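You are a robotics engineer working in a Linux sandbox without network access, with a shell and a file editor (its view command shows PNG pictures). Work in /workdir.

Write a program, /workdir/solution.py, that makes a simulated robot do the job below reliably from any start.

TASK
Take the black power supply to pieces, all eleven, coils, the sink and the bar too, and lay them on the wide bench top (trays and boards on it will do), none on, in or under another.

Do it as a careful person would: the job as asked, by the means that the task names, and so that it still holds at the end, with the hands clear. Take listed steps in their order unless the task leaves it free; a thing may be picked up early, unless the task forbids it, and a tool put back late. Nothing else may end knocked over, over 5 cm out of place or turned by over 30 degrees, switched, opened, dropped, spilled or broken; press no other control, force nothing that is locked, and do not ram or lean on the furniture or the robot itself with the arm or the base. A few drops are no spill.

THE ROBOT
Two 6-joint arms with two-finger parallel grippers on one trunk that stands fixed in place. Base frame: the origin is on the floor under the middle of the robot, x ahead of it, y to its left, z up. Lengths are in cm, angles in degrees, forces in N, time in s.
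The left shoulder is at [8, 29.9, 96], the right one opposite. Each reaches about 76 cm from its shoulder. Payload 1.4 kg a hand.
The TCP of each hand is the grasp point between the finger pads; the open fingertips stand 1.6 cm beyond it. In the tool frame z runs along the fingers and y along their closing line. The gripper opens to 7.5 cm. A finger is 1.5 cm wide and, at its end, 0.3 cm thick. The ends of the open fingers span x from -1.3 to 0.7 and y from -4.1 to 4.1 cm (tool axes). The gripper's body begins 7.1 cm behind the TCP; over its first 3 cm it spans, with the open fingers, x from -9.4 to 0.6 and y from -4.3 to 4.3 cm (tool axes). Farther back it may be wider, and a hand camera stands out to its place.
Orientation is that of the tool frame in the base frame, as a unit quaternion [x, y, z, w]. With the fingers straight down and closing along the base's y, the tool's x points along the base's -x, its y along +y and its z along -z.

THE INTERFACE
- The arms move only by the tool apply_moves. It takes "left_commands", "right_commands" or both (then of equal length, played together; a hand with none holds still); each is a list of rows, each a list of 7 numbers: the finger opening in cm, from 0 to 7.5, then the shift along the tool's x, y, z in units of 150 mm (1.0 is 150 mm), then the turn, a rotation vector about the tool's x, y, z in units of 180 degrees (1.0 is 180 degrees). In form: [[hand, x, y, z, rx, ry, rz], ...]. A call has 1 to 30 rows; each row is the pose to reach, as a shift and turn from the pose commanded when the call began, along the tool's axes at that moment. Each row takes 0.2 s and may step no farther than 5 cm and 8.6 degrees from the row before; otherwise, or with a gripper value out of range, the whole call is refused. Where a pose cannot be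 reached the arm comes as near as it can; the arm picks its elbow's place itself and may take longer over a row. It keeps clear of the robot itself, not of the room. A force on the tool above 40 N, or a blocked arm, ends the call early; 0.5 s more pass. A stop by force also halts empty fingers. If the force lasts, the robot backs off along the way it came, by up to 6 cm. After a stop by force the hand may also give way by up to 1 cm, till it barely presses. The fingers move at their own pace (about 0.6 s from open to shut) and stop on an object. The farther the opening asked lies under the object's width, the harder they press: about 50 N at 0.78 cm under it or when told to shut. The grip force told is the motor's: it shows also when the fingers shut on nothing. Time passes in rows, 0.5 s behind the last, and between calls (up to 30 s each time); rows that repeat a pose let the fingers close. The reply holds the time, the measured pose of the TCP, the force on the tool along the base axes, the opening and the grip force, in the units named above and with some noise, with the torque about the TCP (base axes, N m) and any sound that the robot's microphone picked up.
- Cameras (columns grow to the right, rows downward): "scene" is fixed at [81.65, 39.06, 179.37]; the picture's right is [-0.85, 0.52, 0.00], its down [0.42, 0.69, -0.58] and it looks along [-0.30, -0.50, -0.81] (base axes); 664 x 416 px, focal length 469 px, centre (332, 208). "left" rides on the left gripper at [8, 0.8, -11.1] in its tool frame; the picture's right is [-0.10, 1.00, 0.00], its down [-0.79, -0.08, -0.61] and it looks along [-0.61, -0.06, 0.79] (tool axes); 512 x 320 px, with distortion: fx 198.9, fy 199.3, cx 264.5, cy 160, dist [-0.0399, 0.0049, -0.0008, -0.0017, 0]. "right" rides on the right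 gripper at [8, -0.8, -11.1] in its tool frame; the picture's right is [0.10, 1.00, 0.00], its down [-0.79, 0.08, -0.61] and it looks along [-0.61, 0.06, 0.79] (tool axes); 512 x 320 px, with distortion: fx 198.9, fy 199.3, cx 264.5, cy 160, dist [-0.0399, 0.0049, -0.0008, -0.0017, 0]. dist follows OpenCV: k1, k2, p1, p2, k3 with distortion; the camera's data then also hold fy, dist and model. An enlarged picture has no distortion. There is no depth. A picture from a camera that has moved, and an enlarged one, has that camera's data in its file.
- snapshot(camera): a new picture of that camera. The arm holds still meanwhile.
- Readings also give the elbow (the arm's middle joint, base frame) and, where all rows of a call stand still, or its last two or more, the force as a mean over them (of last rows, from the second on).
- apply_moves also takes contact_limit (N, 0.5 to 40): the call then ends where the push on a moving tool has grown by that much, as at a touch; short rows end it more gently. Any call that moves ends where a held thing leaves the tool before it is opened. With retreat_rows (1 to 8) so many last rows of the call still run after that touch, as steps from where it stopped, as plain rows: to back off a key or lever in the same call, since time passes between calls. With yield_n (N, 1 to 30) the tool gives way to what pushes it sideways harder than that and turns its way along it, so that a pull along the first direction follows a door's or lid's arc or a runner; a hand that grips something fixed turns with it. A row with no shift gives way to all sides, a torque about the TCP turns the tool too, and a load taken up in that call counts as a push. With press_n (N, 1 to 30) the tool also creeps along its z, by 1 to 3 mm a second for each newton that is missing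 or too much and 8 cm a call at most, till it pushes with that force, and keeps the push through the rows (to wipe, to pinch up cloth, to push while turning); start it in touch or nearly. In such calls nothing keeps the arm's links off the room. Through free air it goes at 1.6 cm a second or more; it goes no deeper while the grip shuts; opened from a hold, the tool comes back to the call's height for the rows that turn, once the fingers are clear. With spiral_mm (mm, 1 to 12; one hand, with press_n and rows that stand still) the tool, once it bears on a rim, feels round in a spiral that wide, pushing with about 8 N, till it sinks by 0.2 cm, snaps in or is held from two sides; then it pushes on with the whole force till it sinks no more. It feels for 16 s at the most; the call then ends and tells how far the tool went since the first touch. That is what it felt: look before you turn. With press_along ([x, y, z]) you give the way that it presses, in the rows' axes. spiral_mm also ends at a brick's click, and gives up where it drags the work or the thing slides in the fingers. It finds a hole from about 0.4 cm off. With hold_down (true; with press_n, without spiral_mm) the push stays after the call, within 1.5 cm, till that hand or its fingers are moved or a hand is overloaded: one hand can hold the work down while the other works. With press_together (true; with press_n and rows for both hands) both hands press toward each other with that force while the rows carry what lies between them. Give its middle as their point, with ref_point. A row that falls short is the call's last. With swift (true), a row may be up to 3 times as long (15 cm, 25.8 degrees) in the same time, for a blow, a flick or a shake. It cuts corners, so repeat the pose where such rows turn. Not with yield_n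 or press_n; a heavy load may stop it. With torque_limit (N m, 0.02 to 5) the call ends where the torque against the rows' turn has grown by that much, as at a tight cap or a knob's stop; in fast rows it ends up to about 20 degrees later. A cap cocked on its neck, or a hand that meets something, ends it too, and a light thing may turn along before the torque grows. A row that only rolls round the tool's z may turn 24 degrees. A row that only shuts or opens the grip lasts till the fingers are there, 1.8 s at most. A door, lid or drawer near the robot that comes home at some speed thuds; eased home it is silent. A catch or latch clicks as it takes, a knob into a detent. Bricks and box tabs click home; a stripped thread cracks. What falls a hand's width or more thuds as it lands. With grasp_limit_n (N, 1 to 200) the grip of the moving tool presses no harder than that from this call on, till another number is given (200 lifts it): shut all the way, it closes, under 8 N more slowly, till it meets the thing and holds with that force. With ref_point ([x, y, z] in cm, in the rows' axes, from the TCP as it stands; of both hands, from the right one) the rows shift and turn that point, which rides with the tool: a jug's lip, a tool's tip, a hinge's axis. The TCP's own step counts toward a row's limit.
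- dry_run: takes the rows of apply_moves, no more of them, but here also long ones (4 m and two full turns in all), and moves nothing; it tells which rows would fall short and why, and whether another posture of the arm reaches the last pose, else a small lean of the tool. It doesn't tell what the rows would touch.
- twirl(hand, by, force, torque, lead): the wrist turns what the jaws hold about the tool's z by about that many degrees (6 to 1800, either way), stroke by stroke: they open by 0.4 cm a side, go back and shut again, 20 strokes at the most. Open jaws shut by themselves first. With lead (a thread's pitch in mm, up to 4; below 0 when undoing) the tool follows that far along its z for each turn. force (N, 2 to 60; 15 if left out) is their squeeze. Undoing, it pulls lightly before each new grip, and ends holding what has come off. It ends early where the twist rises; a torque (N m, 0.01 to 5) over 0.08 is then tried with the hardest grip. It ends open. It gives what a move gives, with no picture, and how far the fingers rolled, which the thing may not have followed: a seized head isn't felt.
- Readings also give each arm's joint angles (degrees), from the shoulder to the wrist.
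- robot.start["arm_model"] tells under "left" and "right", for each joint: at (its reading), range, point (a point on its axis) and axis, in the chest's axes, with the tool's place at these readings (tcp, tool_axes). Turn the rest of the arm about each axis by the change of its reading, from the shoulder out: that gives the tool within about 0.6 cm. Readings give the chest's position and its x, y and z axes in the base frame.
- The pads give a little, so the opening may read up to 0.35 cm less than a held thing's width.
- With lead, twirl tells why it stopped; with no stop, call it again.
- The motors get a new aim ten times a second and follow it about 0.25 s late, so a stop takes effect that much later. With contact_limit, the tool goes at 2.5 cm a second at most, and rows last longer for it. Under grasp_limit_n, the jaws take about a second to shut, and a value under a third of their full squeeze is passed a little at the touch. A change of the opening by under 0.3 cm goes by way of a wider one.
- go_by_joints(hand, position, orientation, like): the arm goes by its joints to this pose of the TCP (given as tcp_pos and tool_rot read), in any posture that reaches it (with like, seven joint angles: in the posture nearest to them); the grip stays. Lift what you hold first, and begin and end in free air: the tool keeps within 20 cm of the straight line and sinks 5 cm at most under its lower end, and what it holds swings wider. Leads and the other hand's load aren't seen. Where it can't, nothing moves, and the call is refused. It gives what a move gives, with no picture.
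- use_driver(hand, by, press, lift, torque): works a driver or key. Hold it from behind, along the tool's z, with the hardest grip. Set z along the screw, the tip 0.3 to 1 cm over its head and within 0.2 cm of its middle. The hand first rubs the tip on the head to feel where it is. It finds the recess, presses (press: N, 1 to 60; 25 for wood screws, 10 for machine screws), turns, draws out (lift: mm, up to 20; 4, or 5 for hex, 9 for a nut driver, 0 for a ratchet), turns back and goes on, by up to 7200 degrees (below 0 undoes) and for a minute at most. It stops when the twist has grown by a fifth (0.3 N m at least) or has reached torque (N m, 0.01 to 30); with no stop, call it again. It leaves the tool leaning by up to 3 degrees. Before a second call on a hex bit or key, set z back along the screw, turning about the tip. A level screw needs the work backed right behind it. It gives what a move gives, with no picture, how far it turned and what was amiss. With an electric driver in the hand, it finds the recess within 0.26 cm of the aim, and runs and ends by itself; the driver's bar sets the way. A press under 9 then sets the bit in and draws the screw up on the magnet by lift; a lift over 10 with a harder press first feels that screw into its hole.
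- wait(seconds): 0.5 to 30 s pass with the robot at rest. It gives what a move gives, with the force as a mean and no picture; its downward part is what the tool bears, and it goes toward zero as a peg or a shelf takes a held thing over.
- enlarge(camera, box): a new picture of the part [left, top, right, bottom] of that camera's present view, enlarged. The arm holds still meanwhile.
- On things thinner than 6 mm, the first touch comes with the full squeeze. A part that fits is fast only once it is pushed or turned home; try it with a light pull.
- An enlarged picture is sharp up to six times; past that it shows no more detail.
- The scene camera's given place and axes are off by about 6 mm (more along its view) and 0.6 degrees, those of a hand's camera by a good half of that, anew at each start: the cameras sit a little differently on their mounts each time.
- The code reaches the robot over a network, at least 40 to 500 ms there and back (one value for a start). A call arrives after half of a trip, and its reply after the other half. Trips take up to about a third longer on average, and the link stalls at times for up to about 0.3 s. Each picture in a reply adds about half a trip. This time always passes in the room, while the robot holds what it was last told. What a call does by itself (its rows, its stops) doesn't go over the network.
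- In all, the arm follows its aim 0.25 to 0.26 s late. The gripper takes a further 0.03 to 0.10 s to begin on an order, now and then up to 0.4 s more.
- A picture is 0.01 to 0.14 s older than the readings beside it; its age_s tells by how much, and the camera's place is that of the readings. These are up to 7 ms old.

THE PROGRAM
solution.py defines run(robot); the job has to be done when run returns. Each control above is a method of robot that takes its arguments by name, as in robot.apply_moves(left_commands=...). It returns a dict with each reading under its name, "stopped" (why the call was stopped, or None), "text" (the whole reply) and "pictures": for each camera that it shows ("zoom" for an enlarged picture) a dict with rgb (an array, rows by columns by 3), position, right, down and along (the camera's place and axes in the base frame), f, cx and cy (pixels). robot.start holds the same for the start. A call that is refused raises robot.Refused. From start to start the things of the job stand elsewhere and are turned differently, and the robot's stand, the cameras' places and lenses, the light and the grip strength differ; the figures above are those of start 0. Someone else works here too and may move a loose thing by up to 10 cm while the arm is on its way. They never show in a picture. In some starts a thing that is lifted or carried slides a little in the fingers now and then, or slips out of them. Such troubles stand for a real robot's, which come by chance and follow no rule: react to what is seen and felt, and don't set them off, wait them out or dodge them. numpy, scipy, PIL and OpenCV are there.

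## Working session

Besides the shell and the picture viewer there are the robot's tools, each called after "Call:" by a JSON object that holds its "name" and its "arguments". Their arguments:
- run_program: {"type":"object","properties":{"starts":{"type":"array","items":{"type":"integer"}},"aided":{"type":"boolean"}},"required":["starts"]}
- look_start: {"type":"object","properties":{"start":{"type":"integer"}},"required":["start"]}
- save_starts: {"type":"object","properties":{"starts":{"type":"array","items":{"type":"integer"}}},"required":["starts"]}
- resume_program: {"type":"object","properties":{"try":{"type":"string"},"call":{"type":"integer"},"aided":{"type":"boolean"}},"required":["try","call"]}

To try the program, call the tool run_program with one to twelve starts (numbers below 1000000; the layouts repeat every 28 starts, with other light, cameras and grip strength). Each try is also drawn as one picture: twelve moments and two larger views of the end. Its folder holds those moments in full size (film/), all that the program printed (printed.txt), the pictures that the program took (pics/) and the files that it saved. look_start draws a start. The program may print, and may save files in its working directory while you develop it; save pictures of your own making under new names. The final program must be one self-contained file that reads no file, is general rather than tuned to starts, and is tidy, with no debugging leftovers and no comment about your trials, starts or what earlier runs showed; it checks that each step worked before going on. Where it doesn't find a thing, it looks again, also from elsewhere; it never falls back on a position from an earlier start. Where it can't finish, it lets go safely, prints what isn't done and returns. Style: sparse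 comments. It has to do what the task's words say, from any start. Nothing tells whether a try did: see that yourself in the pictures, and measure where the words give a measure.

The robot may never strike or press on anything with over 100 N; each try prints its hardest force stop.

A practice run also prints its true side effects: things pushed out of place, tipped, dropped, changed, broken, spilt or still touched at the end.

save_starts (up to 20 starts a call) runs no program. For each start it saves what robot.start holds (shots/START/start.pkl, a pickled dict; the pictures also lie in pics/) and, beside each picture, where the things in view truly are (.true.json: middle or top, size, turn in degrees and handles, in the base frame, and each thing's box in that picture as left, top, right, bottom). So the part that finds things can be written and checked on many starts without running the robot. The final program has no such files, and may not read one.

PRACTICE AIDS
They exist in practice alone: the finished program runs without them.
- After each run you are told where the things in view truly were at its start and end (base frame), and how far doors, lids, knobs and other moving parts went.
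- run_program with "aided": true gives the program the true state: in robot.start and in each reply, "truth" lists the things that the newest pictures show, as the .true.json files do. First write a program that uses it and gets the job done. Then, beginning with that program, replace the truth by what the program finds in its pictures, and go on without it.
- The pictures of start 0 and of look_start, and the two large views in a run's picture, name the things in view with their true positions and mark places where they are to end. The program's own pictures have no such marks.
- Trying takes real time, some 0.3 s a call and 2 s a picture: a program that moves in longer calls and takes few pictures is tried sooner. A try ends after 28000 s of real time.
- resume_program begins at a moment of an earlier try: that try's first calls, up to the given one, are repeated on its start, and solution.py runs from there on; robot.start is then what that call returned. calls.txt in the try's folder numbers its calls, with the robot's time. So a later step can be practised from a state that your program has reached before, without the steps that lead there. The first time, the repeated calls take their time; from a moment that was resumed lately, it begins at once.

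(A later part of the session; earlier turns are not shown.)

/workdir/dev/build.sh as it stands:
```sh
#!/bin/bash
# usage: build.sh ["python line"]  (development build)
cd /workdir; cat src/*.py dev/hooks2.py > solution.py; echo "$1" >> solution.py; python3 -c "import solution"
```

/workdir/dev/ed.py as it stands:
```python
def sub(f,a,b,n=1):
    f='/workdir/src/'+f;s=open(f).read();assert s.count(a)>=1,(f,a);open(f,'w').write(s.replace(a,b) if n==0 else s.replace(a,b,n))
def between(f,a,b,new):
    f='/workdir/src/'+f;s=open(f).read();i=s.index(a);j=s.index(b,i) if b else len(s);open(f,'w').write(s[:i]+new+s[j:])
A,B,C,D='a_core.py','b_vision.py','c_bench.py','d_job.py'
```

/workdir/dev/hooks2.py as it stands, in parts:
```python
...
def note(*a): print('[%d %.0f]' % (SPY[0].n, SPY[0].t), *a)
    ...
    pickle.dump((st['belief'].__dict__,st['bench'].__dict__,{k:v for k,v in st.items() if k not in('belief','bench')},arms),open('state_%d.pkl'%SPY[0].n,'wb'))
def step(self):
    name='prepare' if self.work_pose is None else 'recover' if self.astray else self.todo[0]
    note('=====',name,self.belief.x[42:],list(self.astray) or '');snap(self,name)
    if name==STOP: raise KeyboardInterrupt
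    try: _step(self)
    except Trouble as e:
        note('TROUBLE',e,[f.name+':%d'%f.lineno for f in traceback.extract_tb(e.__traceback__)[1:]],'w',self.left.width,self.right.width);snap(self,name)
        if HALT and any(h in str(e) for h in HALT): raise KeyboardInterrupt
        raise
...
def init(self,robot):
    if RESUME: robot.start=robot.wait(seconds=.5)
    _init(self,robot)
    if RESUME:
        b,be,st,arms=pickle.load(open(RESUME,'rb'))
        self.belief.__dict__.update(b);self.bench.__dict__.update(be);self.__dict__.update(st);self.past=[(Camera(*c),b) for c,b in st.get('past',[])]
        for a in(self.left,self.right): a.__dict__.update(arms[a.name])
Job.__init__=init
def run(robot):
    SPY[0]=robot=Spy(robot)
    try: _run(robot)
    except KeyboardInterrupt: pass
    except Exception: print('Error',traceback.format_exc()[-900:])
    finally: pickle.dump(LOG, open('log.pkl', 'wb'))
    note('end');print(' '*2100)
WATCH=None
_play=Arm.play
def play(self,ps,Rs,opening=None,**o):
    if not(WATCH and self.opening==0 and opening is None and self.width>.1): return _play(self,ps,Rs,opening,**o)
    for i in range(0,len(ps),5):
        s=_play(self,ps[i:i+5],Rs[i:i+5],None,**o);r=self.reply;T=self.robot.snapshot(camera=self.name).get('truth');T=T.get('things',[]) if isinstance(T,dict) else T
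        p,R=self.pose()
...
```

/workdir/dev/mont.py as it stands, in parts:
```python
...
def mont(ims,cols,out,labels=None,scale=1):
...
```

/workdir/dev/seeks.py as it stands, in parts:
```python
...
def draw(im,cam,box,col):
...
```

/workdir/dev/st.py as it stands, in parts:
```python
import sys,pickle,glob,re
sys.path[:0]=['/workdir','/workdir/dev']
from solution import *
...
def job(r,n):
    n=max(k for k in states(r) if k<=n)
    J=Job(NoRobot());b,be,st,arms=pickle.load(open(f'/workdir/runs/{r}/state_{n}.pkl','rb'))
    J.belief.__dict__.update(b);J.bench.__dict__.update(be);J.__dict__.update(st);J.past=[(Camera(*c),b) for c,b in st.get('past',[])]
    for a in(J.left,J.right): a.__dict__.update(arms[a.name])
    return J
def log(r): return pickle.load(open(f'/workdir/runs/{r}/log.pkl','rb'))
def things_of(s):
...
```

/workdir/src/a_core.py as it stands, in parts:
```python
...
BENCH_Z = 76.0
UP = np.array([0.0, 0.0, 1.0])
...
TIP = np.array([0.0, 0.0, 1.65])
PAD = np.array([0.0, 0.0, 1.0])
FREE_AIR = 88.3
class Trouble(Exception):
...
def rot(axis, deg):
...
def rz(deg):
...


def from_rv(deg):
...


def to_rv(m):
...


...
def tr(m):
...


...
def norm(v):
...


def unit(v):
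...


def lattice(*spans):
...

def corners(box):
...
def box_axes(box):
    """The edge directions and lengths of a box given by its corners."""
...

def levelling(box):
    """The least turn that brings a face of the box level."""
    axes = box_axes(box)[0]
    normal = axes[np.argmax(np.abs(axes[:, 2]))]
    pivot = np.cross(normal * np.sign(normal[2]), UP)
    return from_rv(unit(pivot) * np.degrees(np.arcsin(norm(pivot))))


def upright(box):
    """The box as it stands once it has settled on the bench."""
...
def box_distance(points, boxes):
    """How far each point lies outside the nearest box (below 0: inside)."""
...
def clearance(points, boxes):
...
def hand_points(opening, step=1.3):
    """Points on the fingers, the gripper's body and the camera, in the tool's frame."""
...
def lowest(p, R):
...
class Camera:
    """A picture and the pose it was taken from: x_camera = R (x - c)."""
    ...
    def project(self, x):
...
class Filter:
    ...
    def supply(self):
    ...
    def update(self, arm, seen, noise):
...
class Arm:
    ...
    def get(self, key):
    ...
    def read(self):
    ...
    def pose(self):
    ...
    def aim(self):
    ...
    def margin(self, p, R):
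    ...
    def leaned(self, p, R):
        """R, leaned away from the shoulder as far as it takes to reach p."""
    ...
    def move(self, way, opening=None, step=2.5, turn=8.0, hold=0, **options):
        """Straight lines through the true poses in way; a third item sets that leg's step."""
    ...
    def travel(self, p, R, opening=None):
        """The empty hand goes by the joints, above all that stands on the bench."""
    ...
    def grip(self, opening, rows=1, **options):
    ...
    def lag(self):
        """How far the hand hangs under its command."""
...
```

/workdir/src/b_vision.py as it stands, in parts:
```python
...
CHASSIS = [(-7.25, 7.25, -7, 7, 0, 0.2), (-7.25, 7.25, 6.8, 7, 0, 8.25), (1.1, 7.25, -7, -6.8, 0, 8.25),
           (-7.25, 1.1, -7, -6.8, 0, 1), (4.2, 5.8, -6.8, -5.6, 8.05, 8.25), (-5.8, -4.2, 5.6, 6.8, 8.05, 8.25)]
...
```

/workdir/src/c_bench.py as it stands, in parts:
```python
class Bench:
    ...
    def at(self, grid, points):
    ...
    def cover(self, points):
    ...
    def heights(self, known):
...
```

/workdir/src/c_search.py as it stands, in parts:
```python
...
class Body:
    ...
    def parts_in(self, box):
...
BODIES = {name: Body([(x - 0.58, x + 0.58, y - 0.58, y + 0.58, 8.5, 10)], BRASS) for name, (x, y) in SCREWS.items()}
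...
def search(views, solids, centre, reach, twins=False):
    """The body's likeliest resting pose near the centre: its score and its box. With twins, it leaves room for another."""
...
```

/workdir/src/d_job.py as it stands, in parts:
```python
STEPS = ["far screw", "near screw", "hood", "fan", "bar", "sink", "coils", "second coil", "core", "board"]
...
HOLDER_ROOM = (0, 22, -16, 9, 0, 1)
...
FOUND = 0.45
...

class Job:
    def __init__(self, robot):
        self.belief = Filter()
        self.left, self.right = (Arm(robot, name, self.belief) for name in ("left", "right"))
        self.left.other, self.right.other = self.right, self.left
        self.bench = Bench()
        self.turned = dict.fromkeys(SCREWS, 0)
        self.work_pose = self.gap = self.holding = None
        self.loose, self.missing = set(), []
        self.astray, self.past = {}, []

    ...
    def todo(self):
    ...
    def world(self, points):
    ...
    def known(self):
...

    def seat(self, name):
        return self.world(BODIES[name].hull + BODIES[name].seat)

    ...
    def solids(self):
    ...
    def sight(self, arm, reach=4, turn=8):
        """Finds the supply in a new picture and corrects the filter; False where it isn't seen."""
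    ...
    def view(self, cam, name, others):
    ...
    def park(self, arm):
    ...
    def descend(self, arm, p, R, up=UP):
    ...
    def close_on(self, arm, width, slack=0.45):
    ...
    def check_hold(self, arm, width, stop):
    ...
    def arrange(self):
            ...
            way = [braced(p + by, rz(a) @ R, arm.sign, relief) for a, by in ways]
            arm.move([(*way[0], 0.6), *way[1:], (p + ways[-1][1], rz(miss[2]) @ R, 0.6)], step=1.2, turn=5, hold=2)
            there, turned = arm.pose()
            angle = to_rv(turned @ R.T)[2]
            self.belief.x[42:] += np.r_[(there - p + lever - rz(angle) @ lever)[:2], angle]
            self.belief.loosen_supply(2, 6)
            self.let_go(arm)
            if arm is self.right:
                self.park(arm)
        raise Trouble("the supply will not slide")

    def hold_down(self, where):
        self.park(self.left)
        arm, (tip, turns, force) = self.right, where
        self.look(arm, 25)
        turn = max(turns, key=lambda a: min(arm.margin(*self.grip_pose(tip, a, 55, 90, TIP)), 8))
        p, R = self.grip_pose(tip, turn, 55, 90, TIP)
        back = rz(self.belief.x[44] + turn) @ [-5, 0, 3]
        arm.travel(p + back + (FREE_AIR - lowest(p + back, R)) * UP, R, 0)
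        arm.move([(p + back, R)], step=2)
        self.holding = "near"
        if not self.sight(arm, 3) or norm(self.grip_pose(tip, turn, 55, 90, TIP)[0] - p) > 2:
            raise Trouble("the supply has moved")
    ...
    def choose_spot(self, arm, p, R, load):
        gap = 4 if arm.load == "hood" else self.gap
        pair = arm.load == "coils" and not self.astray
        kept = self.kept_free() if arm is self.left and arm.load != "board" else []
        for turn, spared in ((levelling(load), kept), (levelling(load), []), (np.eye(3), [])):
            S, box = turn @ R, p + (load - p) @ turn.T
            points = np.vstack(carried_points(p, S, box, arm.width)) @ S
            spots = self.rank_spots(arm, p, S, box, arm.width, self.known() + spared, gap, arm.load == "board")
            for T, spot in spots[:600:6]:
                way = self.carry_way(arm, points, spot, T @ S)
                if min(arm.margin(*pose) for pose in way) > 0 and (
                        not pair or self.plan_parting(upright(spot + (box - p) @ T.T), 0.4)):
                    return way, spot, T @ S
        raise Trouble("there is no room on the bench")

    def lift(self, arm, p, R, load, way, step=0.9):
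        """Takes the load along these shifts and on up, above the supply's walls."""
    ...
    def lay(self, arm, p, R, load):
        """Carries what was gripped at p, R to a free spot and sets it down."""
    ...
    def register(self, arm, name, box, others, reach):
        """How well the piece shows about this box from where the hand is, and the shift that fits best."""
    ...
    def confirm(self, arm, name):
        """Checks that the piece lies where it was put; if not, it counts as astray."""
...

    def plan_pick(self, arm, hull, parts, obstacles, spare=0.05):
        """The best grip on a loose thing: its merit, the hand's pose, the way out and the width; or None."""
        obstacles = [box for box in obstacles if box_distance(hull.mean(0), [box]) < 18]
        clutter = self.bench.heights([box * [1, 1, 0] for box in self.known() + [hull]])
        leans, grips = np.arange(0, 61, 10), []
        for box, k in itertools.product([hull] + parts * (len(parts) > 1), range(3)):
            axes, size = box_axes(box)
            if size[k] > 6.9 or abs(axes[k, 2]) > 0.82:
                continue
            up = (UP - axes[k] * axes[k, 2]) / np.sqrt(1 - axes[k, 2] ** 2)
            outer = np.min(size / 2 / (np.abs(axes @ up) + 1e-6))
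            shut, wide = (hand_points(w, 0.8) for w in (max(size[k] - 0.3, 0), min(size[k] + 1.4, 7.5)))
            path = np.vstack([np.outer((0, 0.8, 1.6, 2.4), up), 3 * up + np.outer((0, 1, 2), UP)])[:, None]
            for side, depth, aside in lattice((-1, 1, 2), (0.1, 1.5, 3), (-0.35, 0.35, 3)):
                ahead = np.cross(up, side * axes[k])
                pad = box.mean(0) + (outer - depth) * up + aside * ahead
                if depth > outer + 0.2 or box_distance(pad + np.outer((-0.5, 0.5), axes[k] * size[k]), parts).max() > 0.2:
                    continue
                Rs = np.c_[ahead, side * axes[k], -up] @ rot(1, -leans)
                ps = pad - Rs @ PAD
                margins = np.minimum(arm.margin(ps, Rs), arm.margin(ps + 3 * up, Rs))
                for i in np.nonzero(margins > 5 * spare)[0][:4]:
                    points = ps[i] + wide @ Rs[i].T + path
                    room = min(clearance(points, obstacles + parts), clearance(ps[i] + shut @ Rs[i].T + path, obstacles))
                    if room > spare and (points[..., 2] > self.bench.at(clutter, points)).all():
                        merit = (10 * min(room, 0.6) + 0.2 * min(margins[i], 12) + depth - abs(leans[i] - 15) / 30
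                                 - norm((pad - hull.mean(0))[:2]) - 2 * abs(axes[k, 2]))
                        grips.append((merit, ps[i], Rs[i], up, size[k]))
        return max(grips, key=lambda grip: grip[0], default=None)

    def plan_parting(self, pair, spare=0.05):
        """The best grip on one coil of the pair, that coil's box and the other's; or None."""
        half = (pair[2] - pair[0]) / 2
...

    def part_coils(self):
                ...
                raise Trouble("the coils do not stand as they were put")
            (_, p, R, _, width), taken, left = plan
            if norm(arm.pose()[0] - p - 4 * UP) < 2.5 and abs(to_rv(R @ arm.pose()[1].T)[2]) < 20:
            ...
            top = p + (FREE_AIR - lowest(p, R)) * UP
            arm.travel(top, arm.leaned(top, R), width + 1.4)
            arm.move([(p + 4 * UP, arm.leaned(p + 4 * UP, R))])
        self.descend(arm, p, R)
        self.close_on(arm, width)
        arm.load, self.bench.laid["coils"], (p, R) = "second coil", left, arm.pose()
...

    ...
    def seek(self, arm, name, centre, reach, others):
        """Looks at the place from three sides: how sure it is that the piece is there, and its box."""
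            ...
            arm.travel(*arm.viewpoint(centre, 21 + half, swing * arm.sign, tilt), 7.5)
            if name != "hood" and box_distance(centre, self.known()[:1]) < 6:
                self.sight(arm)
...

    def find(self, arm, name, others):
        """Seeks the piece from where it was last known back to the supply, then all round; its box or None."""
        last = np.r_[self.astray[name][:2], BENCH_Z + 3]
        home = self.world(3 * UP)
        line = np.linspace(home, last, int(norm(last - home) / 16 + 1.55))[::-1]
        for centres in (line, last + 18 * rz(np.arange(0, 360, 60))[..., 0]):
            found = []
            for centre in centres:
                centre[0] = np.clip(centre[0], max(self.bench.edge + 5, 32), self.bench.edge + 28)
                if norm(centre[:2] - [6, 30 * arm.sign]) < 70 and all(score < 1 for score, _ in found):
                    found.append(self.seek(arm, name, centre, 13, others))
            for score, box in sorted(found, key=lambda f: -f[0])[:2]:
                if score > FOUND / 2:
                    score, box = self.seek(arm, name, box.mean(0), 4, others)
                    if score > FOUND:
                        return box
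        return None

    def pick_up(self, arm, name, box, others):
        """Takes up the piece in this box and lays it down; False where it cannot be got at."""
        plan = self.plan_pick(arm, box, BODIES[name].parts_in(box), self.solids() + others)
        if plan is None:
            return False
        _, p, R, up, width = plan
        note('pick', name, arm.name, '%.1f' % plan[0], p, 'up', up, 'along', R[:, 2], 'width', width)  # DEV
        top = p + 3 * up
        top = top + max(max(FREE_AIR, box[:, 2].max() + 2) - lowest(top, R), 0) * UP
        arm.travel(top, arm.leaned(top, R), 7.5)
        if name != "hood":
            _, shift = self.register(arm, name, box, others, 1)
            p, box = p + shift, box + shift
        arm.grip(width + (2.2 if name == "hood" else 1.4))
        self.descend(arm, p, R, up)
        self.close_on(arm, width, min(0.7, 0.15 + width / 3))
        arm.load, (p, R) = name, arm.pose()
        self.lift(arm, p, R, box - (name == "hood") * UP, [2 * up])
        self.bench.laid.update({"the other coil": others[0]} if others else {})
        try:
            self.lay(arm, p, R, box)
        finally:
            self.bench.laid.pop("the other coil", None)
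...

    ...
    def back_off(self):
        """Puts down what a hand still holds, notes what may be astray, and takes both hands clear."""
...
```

View /workdir/viz/a.png

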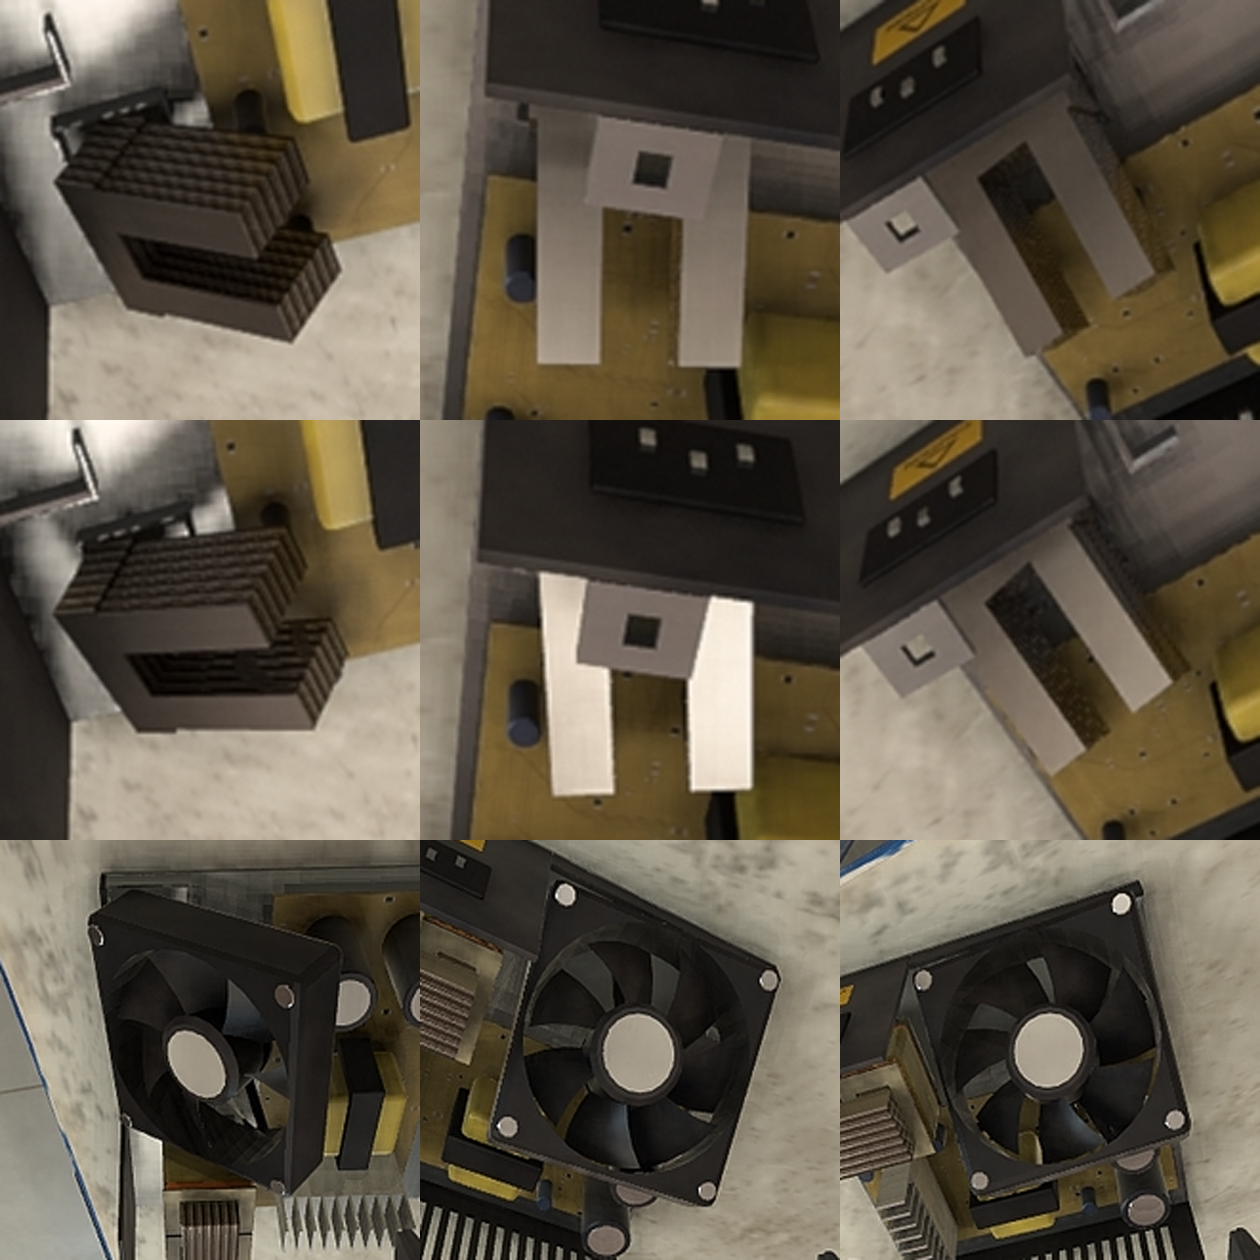

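```bash
cd /workdir && cp -r src dev/src_024 && cat > /tmp/e1.py <<'E'
import sys;sys.path.insert(0,'/workdir/dev')
from ed import *
sub(D,'''class Job:
''','''def grips_on(hull, parts):
    """Grips across a thing's faces, some askew: the TCP, the tool's axes, the width, the opening and a merit."""
    grips = []
    for box, k in itertools.product([hull] + parts * (len(parts) > 1), range(3)):
        axes, (width, *size) = (np.roll(v, -k, 0) for v in box_axes(box))
        if width > 6.9:
            continue
        half = np.array(size) / 2
        steps = np.maximum(half[:, None] - [0.1, 0.8, 1.5, 9], 0)
        places = np.array(list(itertools.product(*[np.unique([-s, s]) for s in steps])))
        pads, inset = box.mean(0) + places @ axes[1:], (half - np.abs(places)).min(1)
        solid = box_distance(pads + np.array([[-0.5], [0.5]])[..., None] * width * axes[0], parts).max(0) < 0.2
        for side, skew in lattice((-1, 1, 2), (-40, 40, 5)):
            opening = width + 1.4 + abs(skew) / 15
            Rs = np.c_[np.cross(side * axes[0], axes[1]), side * axes[0], axes[1]] @ rot(1, range(0, 360, 15)) @ rot(0, skew)
            fine = solid & (inset > width / 2 * np.tan(np.radians(abs(skew)))) & (opening < 8.3)
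            for R in Rs[(Rs[:, 2, 2] < -0.1) & (Rs[:, 2, 0] > -0.5)]:
                merits = (1.3 * np.minimum(inset, 1.5) - norm((pads - hull.mean(0))[:, :2]) - abs(skew) / 10
                          - 2.5 * (1 + R[2, 2]) - 2 * abs(R[2, 1]))
                grips += [(pad - R @ PAD, R, width, min(opening, 7.5), m) for pad, m in zip(pads[fine], merits[fine])]
    return [np.array(v) for v in zip(*grips)]


class Job:
''')
between(D,'    def plan_pick(','    def plan_parting','''    def plan_pick(self, arm, hull, parts, obstacles, spare=0.05):
        """The best grip on a loose thing: merit, the hand's pose, the way out, width and opening; or None."""
        obstacles = [box for box in obstacles if box_distance(hull.mean(0), [box]) < 18]
        clutter = self.bench.heights([box * [1, 1, 0] for box in self.known() + [hull]])
        grips = grips_on(hull, parts)
        ps, Rs, widths, openings, merits = grips
        tips = lattice((-0.7, 0.6, 2), (-1, 1, 2), (0, TIP[2], 2)) * np.c_[np.ones(len(ps)), openings / 2, np.ones(len(ps))][:, None]
        points = ps[:, None] + tips @ tr(Rs)
        rooms = np.minimum(box_distance(points, obstacles + parts), points[..., 2] - BENCH_Z).min(1)
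        ps, Rs, widths, openings, merits, rooms = (v[rooms > spare] for v in (*grips, rooms))
        if not len(ps):
            return None
        margins = np.minimum(arm.margin(ps, Rs), arm.margin(ps + 3 * UP, Rs))
        merits = merits + np.where(margins > 5 * spare, 0.2 * np.minimum(margins, 12), -np.inf)
        for p, R in self.tried:
            merits -= 3 * ((norm(ps - p) < 1.5) & (norm(to_rv(Rs @ R.T)) < 25))
        hopes, best = merits + 10 * np.minimum(rooms, 0.6), (-np.inf,)
        for i in np.argsort(-hopes)[:1500]:
            if hopes[i] <= best[0] + 0.1:
                break
            p, R = ps[i], Rs[i]
            shut, wide = (p + hand_points(w, 0.8) @ R.T for w in (max(widths[i] - 0.3, 0), openings[i]))
            for up in (unit(UP - R[:, 1] * R[2, 1]), -R[:, 2]):
                path = np.vstack([np.outer((0, 0.8, 1.6, 2.4), up), 3 * up + np.outer((0, 1, 2, 4), UP)])[:, None]
                room = min(clearance(wide + path, obstacles + parts), clearance(shut + path[::2], obstacles))
                merit = merits[i] + 10 * min(room, 0.6)
                if room > spare and merit > best[0] and ((wide + path)[..., 2] > self.bench.at(clutter, wide + path)).all():
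                    best = merit, p, R, up, widths[i], openings[i]
        return best if len(best) > 1 else None

''')
sub(D,'self.astray, self.past = {}, []','self.astray, self.past, self.tried = {}, [], []')
sub(D,'(_, p, R, _, width), taken, left = plan','(_, p, R, up, width, opening), taken, left = plan')
sub(D,'_, p, R, up, width = plan','_, p, R, up, width, opening = plan')
E
python3 /tmp/e1.py && dev/build.sh "" && cat > dev/picks.py <<'E'
import sys,time;sys.path.insert(0,'/workdir/dev')
from st import *
# picks.py RUN:n ... : plan a pick on the box that the seek found
def box_of(name,parts):
    B=BODIES[name];ax=box_axes(parts[0])[0];return B.hull@ax+parts[0].mean(0)-B.parts[0].mean(0)@ax
def show(J,name,box,others=[]):
    for arm in (J.left,):
        t=time.time();pl=J.plan_pick(arm,box,BODIES[name].parts_in(box),J.solids()+others);T=J.belief.supply[0].T
        print(name,T@(box.mean(0)-J.belief.supply[1]),box_axes(box)[0][:,2],'%.1fs'%(time.time()-t),pl and ('%.1f'%pl[0],'pad',T@(pl[1]+pl[2]@PAD-box.mean(0)),'along',T@pl[2][:,2],'close',T@pl[2][:,1],'up',T@pl[3],'%.1f %.1f'%pl[4:]))
if __name__=='__main__':
  for a in sys.argv[1:]:
    r,ns=a.split(':');d=log(r)
    for n in map(int,ns.split(',')):
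        J=job(r,n);e=[e for e in d if e['n']==n and e['tag']=='seek'][0];J.belief.x=e['x'];name=e['args'][0]
        show(J,name,box_of(name,e['boxes']),e['args'][3][len(J.solids()):])
E
python3 dev/picks.py 024_start9:251,274,296,318 024_start22:111,285,383,406 024_start14:165,251,454,485 | sed 's/array//g'
```

```text
fan [-3.05 -3.61  4.41] [-0.07  0.99 -0.1 ] 1.9s ('2.5', 'pad', ([-2.39, -0.14,  0.18]), 'along', ([ 0.76,  0.55, -0.35]), 'close', ([-0.36, -0.1 , -0.93]), 'up', ([-0.89, -0.25,  0.37]), '2.3 5.0')
fan [-3.09 -3.23  3.57] [-0.01 -0.86  0.52] 3.3s ('-4.0', 'pad', ([-2.42,  2.08,  1.31]), 'along', ([ 0.52,  0.81, -0.28]), 'close', ([-0.47, -0.  , -0.88]), 'up', ([-0.88, -0.01,  0.47]), '2.3 6.4')
fan [-3.   -3.33  3.55] [0.07 0.83 0.55] 1.9s ('-2.1', 'pad', ([-2.63,  1.63,  1.52]), 'along', ([ 0.37,  0.89, -0.28]), 'close', ([-0.51, -0.05, -0.86]), 'up', ([-0.85, -0.09,  0.52]), '2.3 6.4')
fan [-3.14 -3.66  3.66] [ 0.02  0.75 -0.66] 1.6s ('2.2', 'pad', ([-3.1 , -0.08, -0.05]), 'along', ([ 0.68, -0.26, -0.68]), 'close', ([ 0.25, -0.79,  0.55]), 'up', ([-0.68,  0.26,  0.68]), '2.3 5.0')
far screw [-22.05   4.27   0.41] [-0.99  0.09  0.1 ] 0.1s None
bar [ 3.92 -5.31  5.73] [-0.07 -0.05  1.  ] 0.6s ('4.6', 'pad', ([0.11, 0.96, 0.65]), 'along', ([ 0.07,  0.04, -1.  ]), 'close', ([-0.99,  0.16, -0.07]), 'up', ([-0.07,  0.01,  1.  ]), '3.9 5.3')
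sink [3.64 1.88 3.49] [0.65 0.12 0.75] 10.6s ('0.9', 'pad', ([-0.89, -2.01,  0.99]), 'along', ([-0.02,  0.31, -0.95]), 'close', ([-0.97, -0.24, -0.05]), 'up', ([-0.05, -0.01,  1.  ]), '1.2 5.3')
sink [3.41 1.95 2.82] [-0.72 -0.03  0.69] 8.8s ('-1.7', 'pad', ([-0.89, -1.98,  1.05]), 'along', ([ 0.05,  0.24, -0.97]), 'close', ([-0.95, -0.29, -0.13]), 'up', ([-0.12, -0.04,  0.99]), '1.2 5.3')
near screw [-23.5   -4.47   0.49] [-0.07  1.    0.03] 0.1s ('4.7', 'pad', ([ 0.01, -0.03,  0.48]), 'along', ([-0.02,  0.07, -1.  ]), 'close', ([-1.  ,  0.04,  0.03]), 'up', ([ 0.03, -0.  ,  1.  ]), '1.5 2.9')
fan [-19.4  -10.06   1.32] [ 0.   -1.    0.03] 0.1s None
core [ 4.18 -1.59  2.29] [-0.11 -0.91  0.39] 2.3s ('5.0', 'pad', ([ 0.05, -0.11,  0.27]), 'along', ([ 0.2,  0.4, -0.9]), 'close', ([-0.98,  0.02, -0.2 ]), 'up', ([-0.2 ,  0.  ,  0.98]), '3.9 6.6')
core [ 4.36 -2.11  2.12] [1.   0.03 0.03] 5.0s ('5.4', 'pad', ([-0.07, -0.04,  1.85]), 'along', ([ 0.28, -0.07, -0.96]), 'close', ([-0.35, -0.94, -0.03]), 'up', ([-0.01, -0.03,  1.  ]), '4.9 6.3')
```

```bash
cd /workdir && cat > /tmp/e2.py <<'E'
import sys;sys.path.insert(0,'/workdir/dev')
from ed import *
sub(A,'''def levelling(box):
    """The least turn that brings a face of the box level."""
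    axes = box_axes(box)[0]
    normal = axes[np.argmax(np.abs(axes[:, 2]))]
    pivot = np.cross(normal * np.sign(normal[2]), UP)
    return from_rv(unit(pivot) * np.degrees(np.arcsin(norm(pivot))))
''','''def levelling(box, toward=UP):
    """The least turn that brings the face of the box that looks this way to the top."""
    normals = np.vstack([box_axes(box)[0], -box_axes(box)[0]])
    normal = normals[np.argmax(normals @ toward)]
    pivot = np.cross(normal, UP)
    return from_rv(unit(pivot) * np.degrees(np.arctan2(norm(pivot), normal[2])))
''')
sub(D,'''        for turn, spared in ((levelling(load), kept), (levelling(load), []), (np.eye(3), [])):
''','''        turns = levelling(load), levelling(load, -R[:, 2])
        for turn, spared in [*itertools.product(turns, (kept, [])), (np.eye(3), [])]:
''')
sub(D,'''    def seat(self, name):''','''    def local(self, points):
        R, t = self.belief.supply
        return (points - t) @ R

    def in_supply(self, point, within=1):
        return box_distance(point, self.known()[:1]) < within

    def seat(self, name):''')
sub(D,'if name != "hood" and box_distance(centre, self.known()[:1]) < 6:','if name != "hood" and self.in_supply(centre, 6):')
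between(D,'    def find(self','    def step(self)','''    def find(self, arm, name, others):
        """Seeks the piece from where it was last known back to the supply, then all round; its box or None."""
        last = np.r_[self.astray[name][:2], BENCH_Z + 3]
        home, guess = self.world(3 * UP), (FOUND / 3, None)
        line = np.linspace(home, last, int(norm(last - home) / 16 + 1.55))[::-1]
        for centres in (line, last + 18 * rz(np.arange(0, 360, 60))[..., 0]):
            found = []
            for centre in centres:
                centre[0] = np.clip(centre[0], max(self.bench.edge + 5, 32), self.bench.edge + 28)
                if norm(centre[:2] - [6, 30 * arm.sign]) < 70 and all(score < 1 for score, _ in found):
                    found.append(self.seek(arm, name, centre, 13, others))
            for first, rough in sorted(found, key=lambda f: -f[0])[:2]:
                if first > FOUND / 2:
                    score, box = self.seek(arm, name, rough.mean(0), 4, others)
                    if score > FOUND:
                        return box
                    if self.in_supply(box.mean(0)) and norm((box - rough).mean(0)) < 2.5 and (first + score) / 2 > guess[0]:
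                        guess = (first + score) / 2, box
            if guess[0] > 0.8 * FOUND:
                break
        return guess[1]

    def work_free(self, arm, box):
        """Raises what is held a little, to the side where it clears the tabs of the chassis."""
        (p, R), slack, width = arm.aim(), arm.lag(), arm.width
        points = self.local(BODIES[arm.load].rim @ box_axes(box)[0] + box.mean(0)) + np.outer(range(2, 9), UP)[:, None]
        walls = [corners(wall) for wall in CHASSIS]
        aside = max(lattice((0, 0, 1), (-2, 2, 9), (0, 0, 1)),
                    key=lambda by: min(box_distance(points + by, walls).min(), 0.5) - 0.1 * norm(by))
        aside = self.belief.supply[0] @ aside
        way = [(p + by, R) for by in (UP, 2 * UP + aside, 3.3 * UP + aside)]
        self.check_hold(arm, width, arm.move(way, step=0.6, hold=1))
        note('free', aside, arm.lag() - slack, arm.get('ft_force'), arm.width)  # DEV
        if arm.lag() - slack > 2.4:
            arm.move([(p, R)], step=0.6)
            arm.load = None
            raise Trouble("it is stuck")
        return aside

    def pick_up(self, arm, name, box, others):
        """Takes up the piece in this box and lays it down; False where it cannot be got at."""
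        plan = self.plan_pick(arm, box, BODIES[name].parts_in(box), self.solids() + others)
        if plan is None:
            return False
        _, p, R, up, width, opening = plan
        self.tried.append((p, R))
        note('pick', name, arm.name, '%.1f' % plan[0], 'pad', p + R @ PAD - box.mean(0), 'along', R[:, 2], 'close', R[:, 1], 'up', up, '%.1f %.1f' % (width, opening))  # DEV
        top = p + 3 * up
        top = top + max(max(FREE_AIR, box[:, 2].max() + 2) - lowest(top, R), 0) * UP
        arm.travel(top, arm.leaned(top, R), 7.5)
        middle, shift = self.local(box.mean(0)), 0
        if name != "hood" and self.in_supply(box.mean(0), 3) and self.sight(arm, 3):
            shift = self.world(middle) - box.mean(0)
        elif name != "hood":
            shift = self.register(arm, name, box, others, 1)[1]
        p, box = p + shift, box + shift
        arm.grip(opening + 0.8 * (name == "hood"))
        self.descend(arm, p, R, up)
        arm.grip(0)
        if not 0.45 * width < arm.width < opening - 0.2:
            raise Trouble("the grip missed")
        arm.load, (p, R) = name, arm.pose()
        if name == "hood":
            self.lift(arm, p, R, box - UP, [2 * up])
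        else:
            swing = min(p[2] - norm(box - p).max() * np.clip(3.2 - np.trace(levelling(box, -R[:, 2])), 0, 1),
                        box[:, 2].min(), lowest(p, R) + 2)
            self.lift(arm, p, R, swing * UP[None], [self.work_free(arm, box)])
        self.bench.laid.update({"the other coil": others[0]} if others else {})
        try:
            self.lay(arm, p, R, box)
        finally:
            self.bench.laid.pop("the other coil", None)
        self.tried.clear()
        self.confirm(arm, name)
        return True

    def put_off(self, name):
        self.missing[name] = self.astray.pop(name)
        self.tried.clear()

    def recover(self):
        """Finds what is astray, and moves a piece of it that does not lie apart on the bench."""
        side = np.mean(list(self.astray.values()), 0)[1] - self.work_pose[1]
        seeker, boxes = self.left if side > -9 else self.right, {}
        self.park(seeker.other)
        for name in list(self.astray):
            box = self.find(seeker, name, list(boxes.values()))
            if box is None or self.failures[name] > 5:
                self.put_off(name)
            else:
                boxes[name], self.astray[name] = box, box.mean(0)
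        seats = [self.seat(name) for name in boxes]
        if all(box_distance(box, seats).max() < 0.7 and self.failures[name] < 3 for name, box in boxes.items()):
            self.astray.clear()
            return
        for name, box in sorted(boxes.items(), key=lambda item: -item[1][:, 2].max()):
            others = [b for n, b in boxes.items() if n != name and n in self.astray]
            taken = self.known() + others + [self.world(corners(HOLDER_ROOM))] * ("board" in self.seated)
            if box[:, 2].min() < BENCH_Z + 0.8 and self.bench.room(taken)[self.bench.cover(box)].min() > 0.7:
                self.bench.laid[name] = upright(box)
                del self.astray[name]
                continue
            first = self.right if name == "hood" else seeker
            for arm in (first, first.other):
                if self.plan_pick(arm, box, BODIES[name].parts_in(box), self.solids() + others):
                    self.park(arm.other)
                    if arm is not seeker:
                        box = self.seek(arm, name, box.mean(0), 4, others)[1]
                    if self.pick_up(arm, name, box, others):
                        return self.park(arm)
            if box[:, 2].min() < BENCH_Z + 0.5 and np.trace(levelling(box)) > 2.985 and not self.in_supply(box.mean(0)):
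                self.bench.laid[name] = upright(box)
                del self.astray[name]
        self.park(seeker)
        if self.astray:
            raise Trouble("it cannot be got at")

''')
sub(D,'self.loose, self.missing = set(), []','self.loose, self.missing, self.failures = set(), {}, dict.fromkeys(STEPS, 0)')
between(D,'def run(robot)',None,'''def run(robot):
    job = Job(robot)
    try:
        job.work()
        if job.missing:
            job.astray, job.missing, job.failures = job.missing, {}, dict.fromkeys(STEPS, 0)
            job.work()
        job.back_off()
    except (Trouble, robot.Refused) as trouble:
        print("The hands could not be taken clear:", trouble)
    left = job.todo + list(job.missing)
    print("Not done: " + ", ".join(left) if left else "Done.")
''')
sub(D,'''            self.park(arm)


def run(''','''            self.park(arm)

    def work(self):
        while self.todo and max(self.failures.values()) < 10:
            name = next(iter(self.astray), self.todo[0])
            try:
                self.step()
            except (Trouble, self.left.robot.Refused) as trouble:
                print(f"{name}: {trouble}")
                self.failures[name] += 1
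                self.back_off()


def run(''')
sub(D,'''arm.travel(top, arm.leaned(top, R), width + 1.4)
            arm.move([(p + 4 * UP, arm.leaned(p + 4 * UP, R))])
        self.descend(arm, p, R)
        self.close_on(arm, width)''','''arm.travel(top, arm.leaned(top, R), opening)
            arm.move([(p + 4 * UP, arm.leaned(p + 4 * UP, R))])
        arm.grip(opening)
        self.descend(arm, p, R, up)
        self.close_on(arm, width)''')
E
python3 /tmp/e2.py && python3 - <<'E'
s=open('/workdir/dev/hooks2.py').read()
s=s.replace("""        b,be,st,arms=pickle.load(open(RESUME,'rb'))
""","""        import glob,os
        f=RESUME
        if isinstance(f,list):
            w=np.r_[robot.start['left_tcp_pos'],robot.start['right_tcp_pos']]
            miss=lambda f:norm(np.r_[tuple(a['cmd'][0] for a in pickle.load(open(f[0],'rb'))[3].values())]-w)
            f,d=min(f,key=miss);DR.update(d);note('RESUME',f,d)
        b,be,st,arms=pickle.load(open(f,'rb'));st['missing']=dict(st['missing']);st.pop('tried',0)
""")
open('/workdir/dev/hooks2.py','w').write(s)
s=open('/workdir/dev/st.py').read()
s=s.replace("J.__dict__.update(st);","J.__dict__.update(st);J.missing=dict.fromkeys(J.missing);")
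open('/workdir/dev/st.py','w').write(s)
E
dev/build.sh "" && cat > /tmp/t1.py <<'E'
import sys,time;sys.path.insert(0,'/workdir/dev')
from st import *
import re
for r in ('024_start18','024_start5','024_start2','024_start14','022_start1','022_start12','022_start26'):
    for l in open(f'runs/{r}/printed.txt'):
        if '===== second coil' in l:
            n=int(l[1:].split()[0])
            try: J=job(r,n)
            except Exception as e: print(r,e);continue
            t=time.time();pl=J.plan_parting(J.bench.laid['coils'])
            (m,p,R,up,w,o),a,b=pl;ax=box_axes(a)[0]
            print(r,'%.1fs %.1f'%(time.time()-t,m),ax@(p+R@PAD-a.mean(0)),ax@R[:,2],ax@R[:,1],ax@up,w,o)
E
python3 /tmp/t1.py
```

```text
024_start18 1.2s 8.9 [0.43 0.   0.35] [ 0.26  0.   -0.97] [ 0.  1. -0.] [-0. -0.  1.] 3.5999999999999974 4.999999999999997
024_start5 1.2s 10.0 [0. 0. 0.] [ 0.  0. -1.] [ 0.  1. -0.] [0. 0. 1.] 3.6000000000000028 5.000000000000003
024_start14 0.9s 10.0 [0. 0. 0.] [-0. -0. -1.] [-0.  1.  0.] [0. 0. 1.] 3.6000000000000125 5.000000000000012
022_start1 2.3s 7.3 [-0.43 -0.    1.75] [ 0.26  0.   -0.97] [-0.  1. -0.] [0. 0. 1.] 3.6 5.0
022_start12 2.8s 8.1 [ 0.   -0.    1.75] [ 0.26  0.   -0.97] [ 0.  1. -0.] [0. 0. 1.] 3.5999999999999988 4.999999999999998
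022_start26 4.9s 7.3 [-0.43  0.    1.75] [ 0.26  0.   -0.97] [-0.  1. -0.] [ 0. -0.  1.] 3.5999999999999948 4.999999999999995
```

```bash
cd /workdir && cat > /tmp/e3.py <<'E'
import sys;sys.path.insert(0,'/workdir/dev')
from ed import *
sub(D,'merits = (1.3 * np.minimum(inset, 1.5) - norm(','merits = (-2.5 * np.exp(-inset / 0.6) - norm(')
sub(D,'hopes, best = merits + 10 * np.minimum(rooms, 0.6), (-np.inf,)','hopes, best = merits - 7 * np.exp(-np.minimum(rooms, 0.7) / 0.3), (-np.inf,)')
sub(D,'merit = merits[i] + 10 * min(room, 0.6)','merit = merits[i] - 7 * np.exp(-min(room, 0.7) / 0.3)')
E
python3 /tmp/e3.py; dev/build.sh ""; python3 /tmp/t1.py | cut -c1-110; cat > dev/fits.py <<'E'
import sys,time,os;sys.path.insert(0,'/workdir/dev')
from seeks import *
from multiprocessing import Pool
KEY={'coils':'coil','second coil':'coil','board':'circuit','far screw':'brass','near screw':'brass','bar':'core'}
def cases(prefixes,inside=True):
    out=[]
    for p in prefixes:
      for dd in sorted(glob.glob(f'/workdir/runs/{p}*')):
        r=os.path.basename(dd);d=log(r);seen=set()
        for n in sorted({e['n'] for e in d if e['tag']=='seek'}):
            es=[e for e in d if e['n']==n and e['tag']=='seek'];name,_,_,solids,centre,reach=es[0]['args']
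            if name=='hood': continue
            ch=[t for e in d[::-1] if e['n']<=n for t in things_of(e) if 'chassis' in t['name']][0];off=np.r_[es[0]['x'][42:44]-ch['centre'][:2],0]
            T={tuple(t['centre']):t for e in d if n-9<=e['n']<=n for t in things_of(e) if KEY.get(name,name) in t['name'] and ('core' not in t['name'] or (max(t['size'])<4.5)==(name=='bar'))}
            T=[t for t in T.values() if norm((np.array(t['centre'])+off-centre)[:2])<reach]
            if not T: continue
            ins=min(norm(np.array(t['centre'][:2])-ch['centre'][:2]) for t in T)<10
            k=(name,reach,tuple(tuple(np.round(t['centre'])) for t in T))
            if ins==inside and sum(q==k for q in [o[4] for o in out if o[0]==r])<1: out.append((r,n,T,off,k))
    return out
def one(c):
    r,n,T,off,_=c;J=job(r,n);es=[e for e in log(r) if e['n']==n and e['tag']=='seek'];J.belief.x=es[0]['x']
    name,_,_,solids,centre,reach=es[0]['args'];others=solids[len(J.solids()):]
    vs=[J.view(Camera(e['pic'],*e['args'][1:3]),name,others) for e in es]
    s,box=search(vs,solids,centre,reach,name=='coils' and 'second coil' in J.astray and not others)
    t=min(T,key=lambda t:norm(t['centre']+off-box.mean(0)));e=box.mean(0)-t['centre']-off
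    z=np.degrees(np.arccos(np.abs(box_axes(box)[0][:,2])));tt=min(t['tilt'],180-t['tilt'])
    te=min(abs(z[k]-tt) for k in ([0,2] if name=='fan' else [2]))
    ims=[]
    for v in vs:
        im=v.cam.pic['rgb'][...,::-1].copy()
        for b in BODIES[name].parts_in(box): draw(im,v.cam,b,(0,255,0))
        u=v.cam.project(box.mean(0)).astype(int);h=int(v.cam.f*(2+BODIES[name].size.max()*.6)/norm(v.cam.c-box.mean(0)))
        ims.append(cv2.resize(cv2.copyMakeBorder(im,400,400,400,400,0)[u[1]+400-h:u[1]+400+h,u[0]+400-h:u[0]+400+h],(200,200)))
    return '%s:%d %s r%d s%.2f err %.1f tilt %d/%d'%(r[2:].replace('_start','_'),n,name,reach,s,norm(e),te,tt),s,norm(e),te,np.hstack(ims)
if __name__=='__main__':
    cv2.setNumThreads(1);a=sys.argv[1:];fl=[x for x in a if x[0]=='-'];C=cases([x for x in a if x[0]!='-'],'-o' not in fl)
    if '-4' in fl: C=[c for c in C if c[4][1]==4]
    with Pool(2) as p: res=p.map(one,C)
    print(' | '.join(r[0] for r in res if '-q' not in fl or r[2]>.8 or r[3]>12 or r[1]<.5))
    s,e,t=np.array([r[1:4] for r in res]).T;print('n',len(s),'score %.2f err %.2f tilt %.1f bad %d'%(s.mean(),np.minimum(e,2).mean(),np.minimum(t,30).mean(),((e>.8)|(t>12)).sum()))
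    bad=[r for r in res if '-a' in fl or r[2]>.8 or r[3]>12][:18]
    if bad: mont([r[4] for r in bad],3,'/workdir/viz/a.png',[r[0] for r in bad],1)
E
export OMP_NUM_THREADS=1 OPENBLAS_NUM_THREADS=1; time python3 dev/fits.py 024 -a
```

```text
024_start18 1.4s 0.5 [ 0.43 -0.    1.05] [ 0.26  0.   -0.97] [ 0.  1. -0.] [-0. -0.  1.] 3.5999999999999974 4.
024_start5 1.4s 1.2 [0. 0. 0.] [ 0.  0. -1.] [ 0.  1. -0.] [0. 0. 1.] 3.6000000000000028 5.000000000000003
024_start14 0.8s 1.2 [0. 0. 0.] [-0. -0. -1.] [-0.  1.  0.] [0. 0. 1.] 3.6000000000000125 5.000000000000012
022_start1 2.1s -1.4 [-0.43 -0.    1.75] [ 0.26  0.   -0.97] [-0.  1. -0.] [0. 0. 1.] 3.6 5.0
022_start12 2.4s -0.2 [0.   0.   1.05] [ 0.26  0.   -0.97] [ 0.  1. -0.] [0. 0. 1.] 3.5999999999999988 4.99999
022_start26 5.3s -1.4 [-0.43  0.    1.75] [ 0.26  0.   -0.97] [-0.  1. -0.] [ 0. -0.  1.] 3.5999999999999948 4
4_14:445 core r13 s0.74 err 0.7 tilt 5/52 | 4_14:454 core r4 s0.47 err 0.5 tilt 14/52 | 4_14:476 core r13 s0.52 err 0.7 tilt 28/61 | 4_14:485 core r4 s0.33 err 0.6 tilt 27/61 | 4_18:300 sink r13 s1.07 err 0.4 tilt 89/0 | 4_18:309 sink r4 s0.01 err 0.6 tilt 1/0 | 4_18:471 board r13 s1.48 err 0.4 tilt 6/8 | 4_18:480 board r4 s1.70 err 0.9 tilt 0/8 | 4_2:341 coils r13 s1.40 err 0.2 tilt 87/90 | 4_2:350 coils r4 s1.35 err 0.5 tilt 89/90 | 4_2:359 second coil r13 s1.00 err 0.4 tilt 87/90 | 4_2:368 second coil r4 s1.04 err 0.5 tilt 1/90 | 4_2:396 second coil r13 s1.06 err 0.5 tilt 89/90 | 4_22:374 sink r13 s0.78 err 0.5 tilt 19/35 | 4_22:383 sink r4 s0.80 err 0.3 tilt 6/35 | 4_5:299 sink r13 s1.08 err 0.2 tilt 1/24 | 4_5:308 sink r4 s1.11 err 0.3 tilt 2/24 | 4_9:242 fan r13 s1.21 err 0.5 tilt 10/51 | 4_9:251 fan r4 s1.35 err 0.8 tilt 33/51
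n 19 score 0.97 err 0.49 tilt 16.0 bad 11
real	2m16.799s
user	4m10.431s
sys	0m2.643s
```

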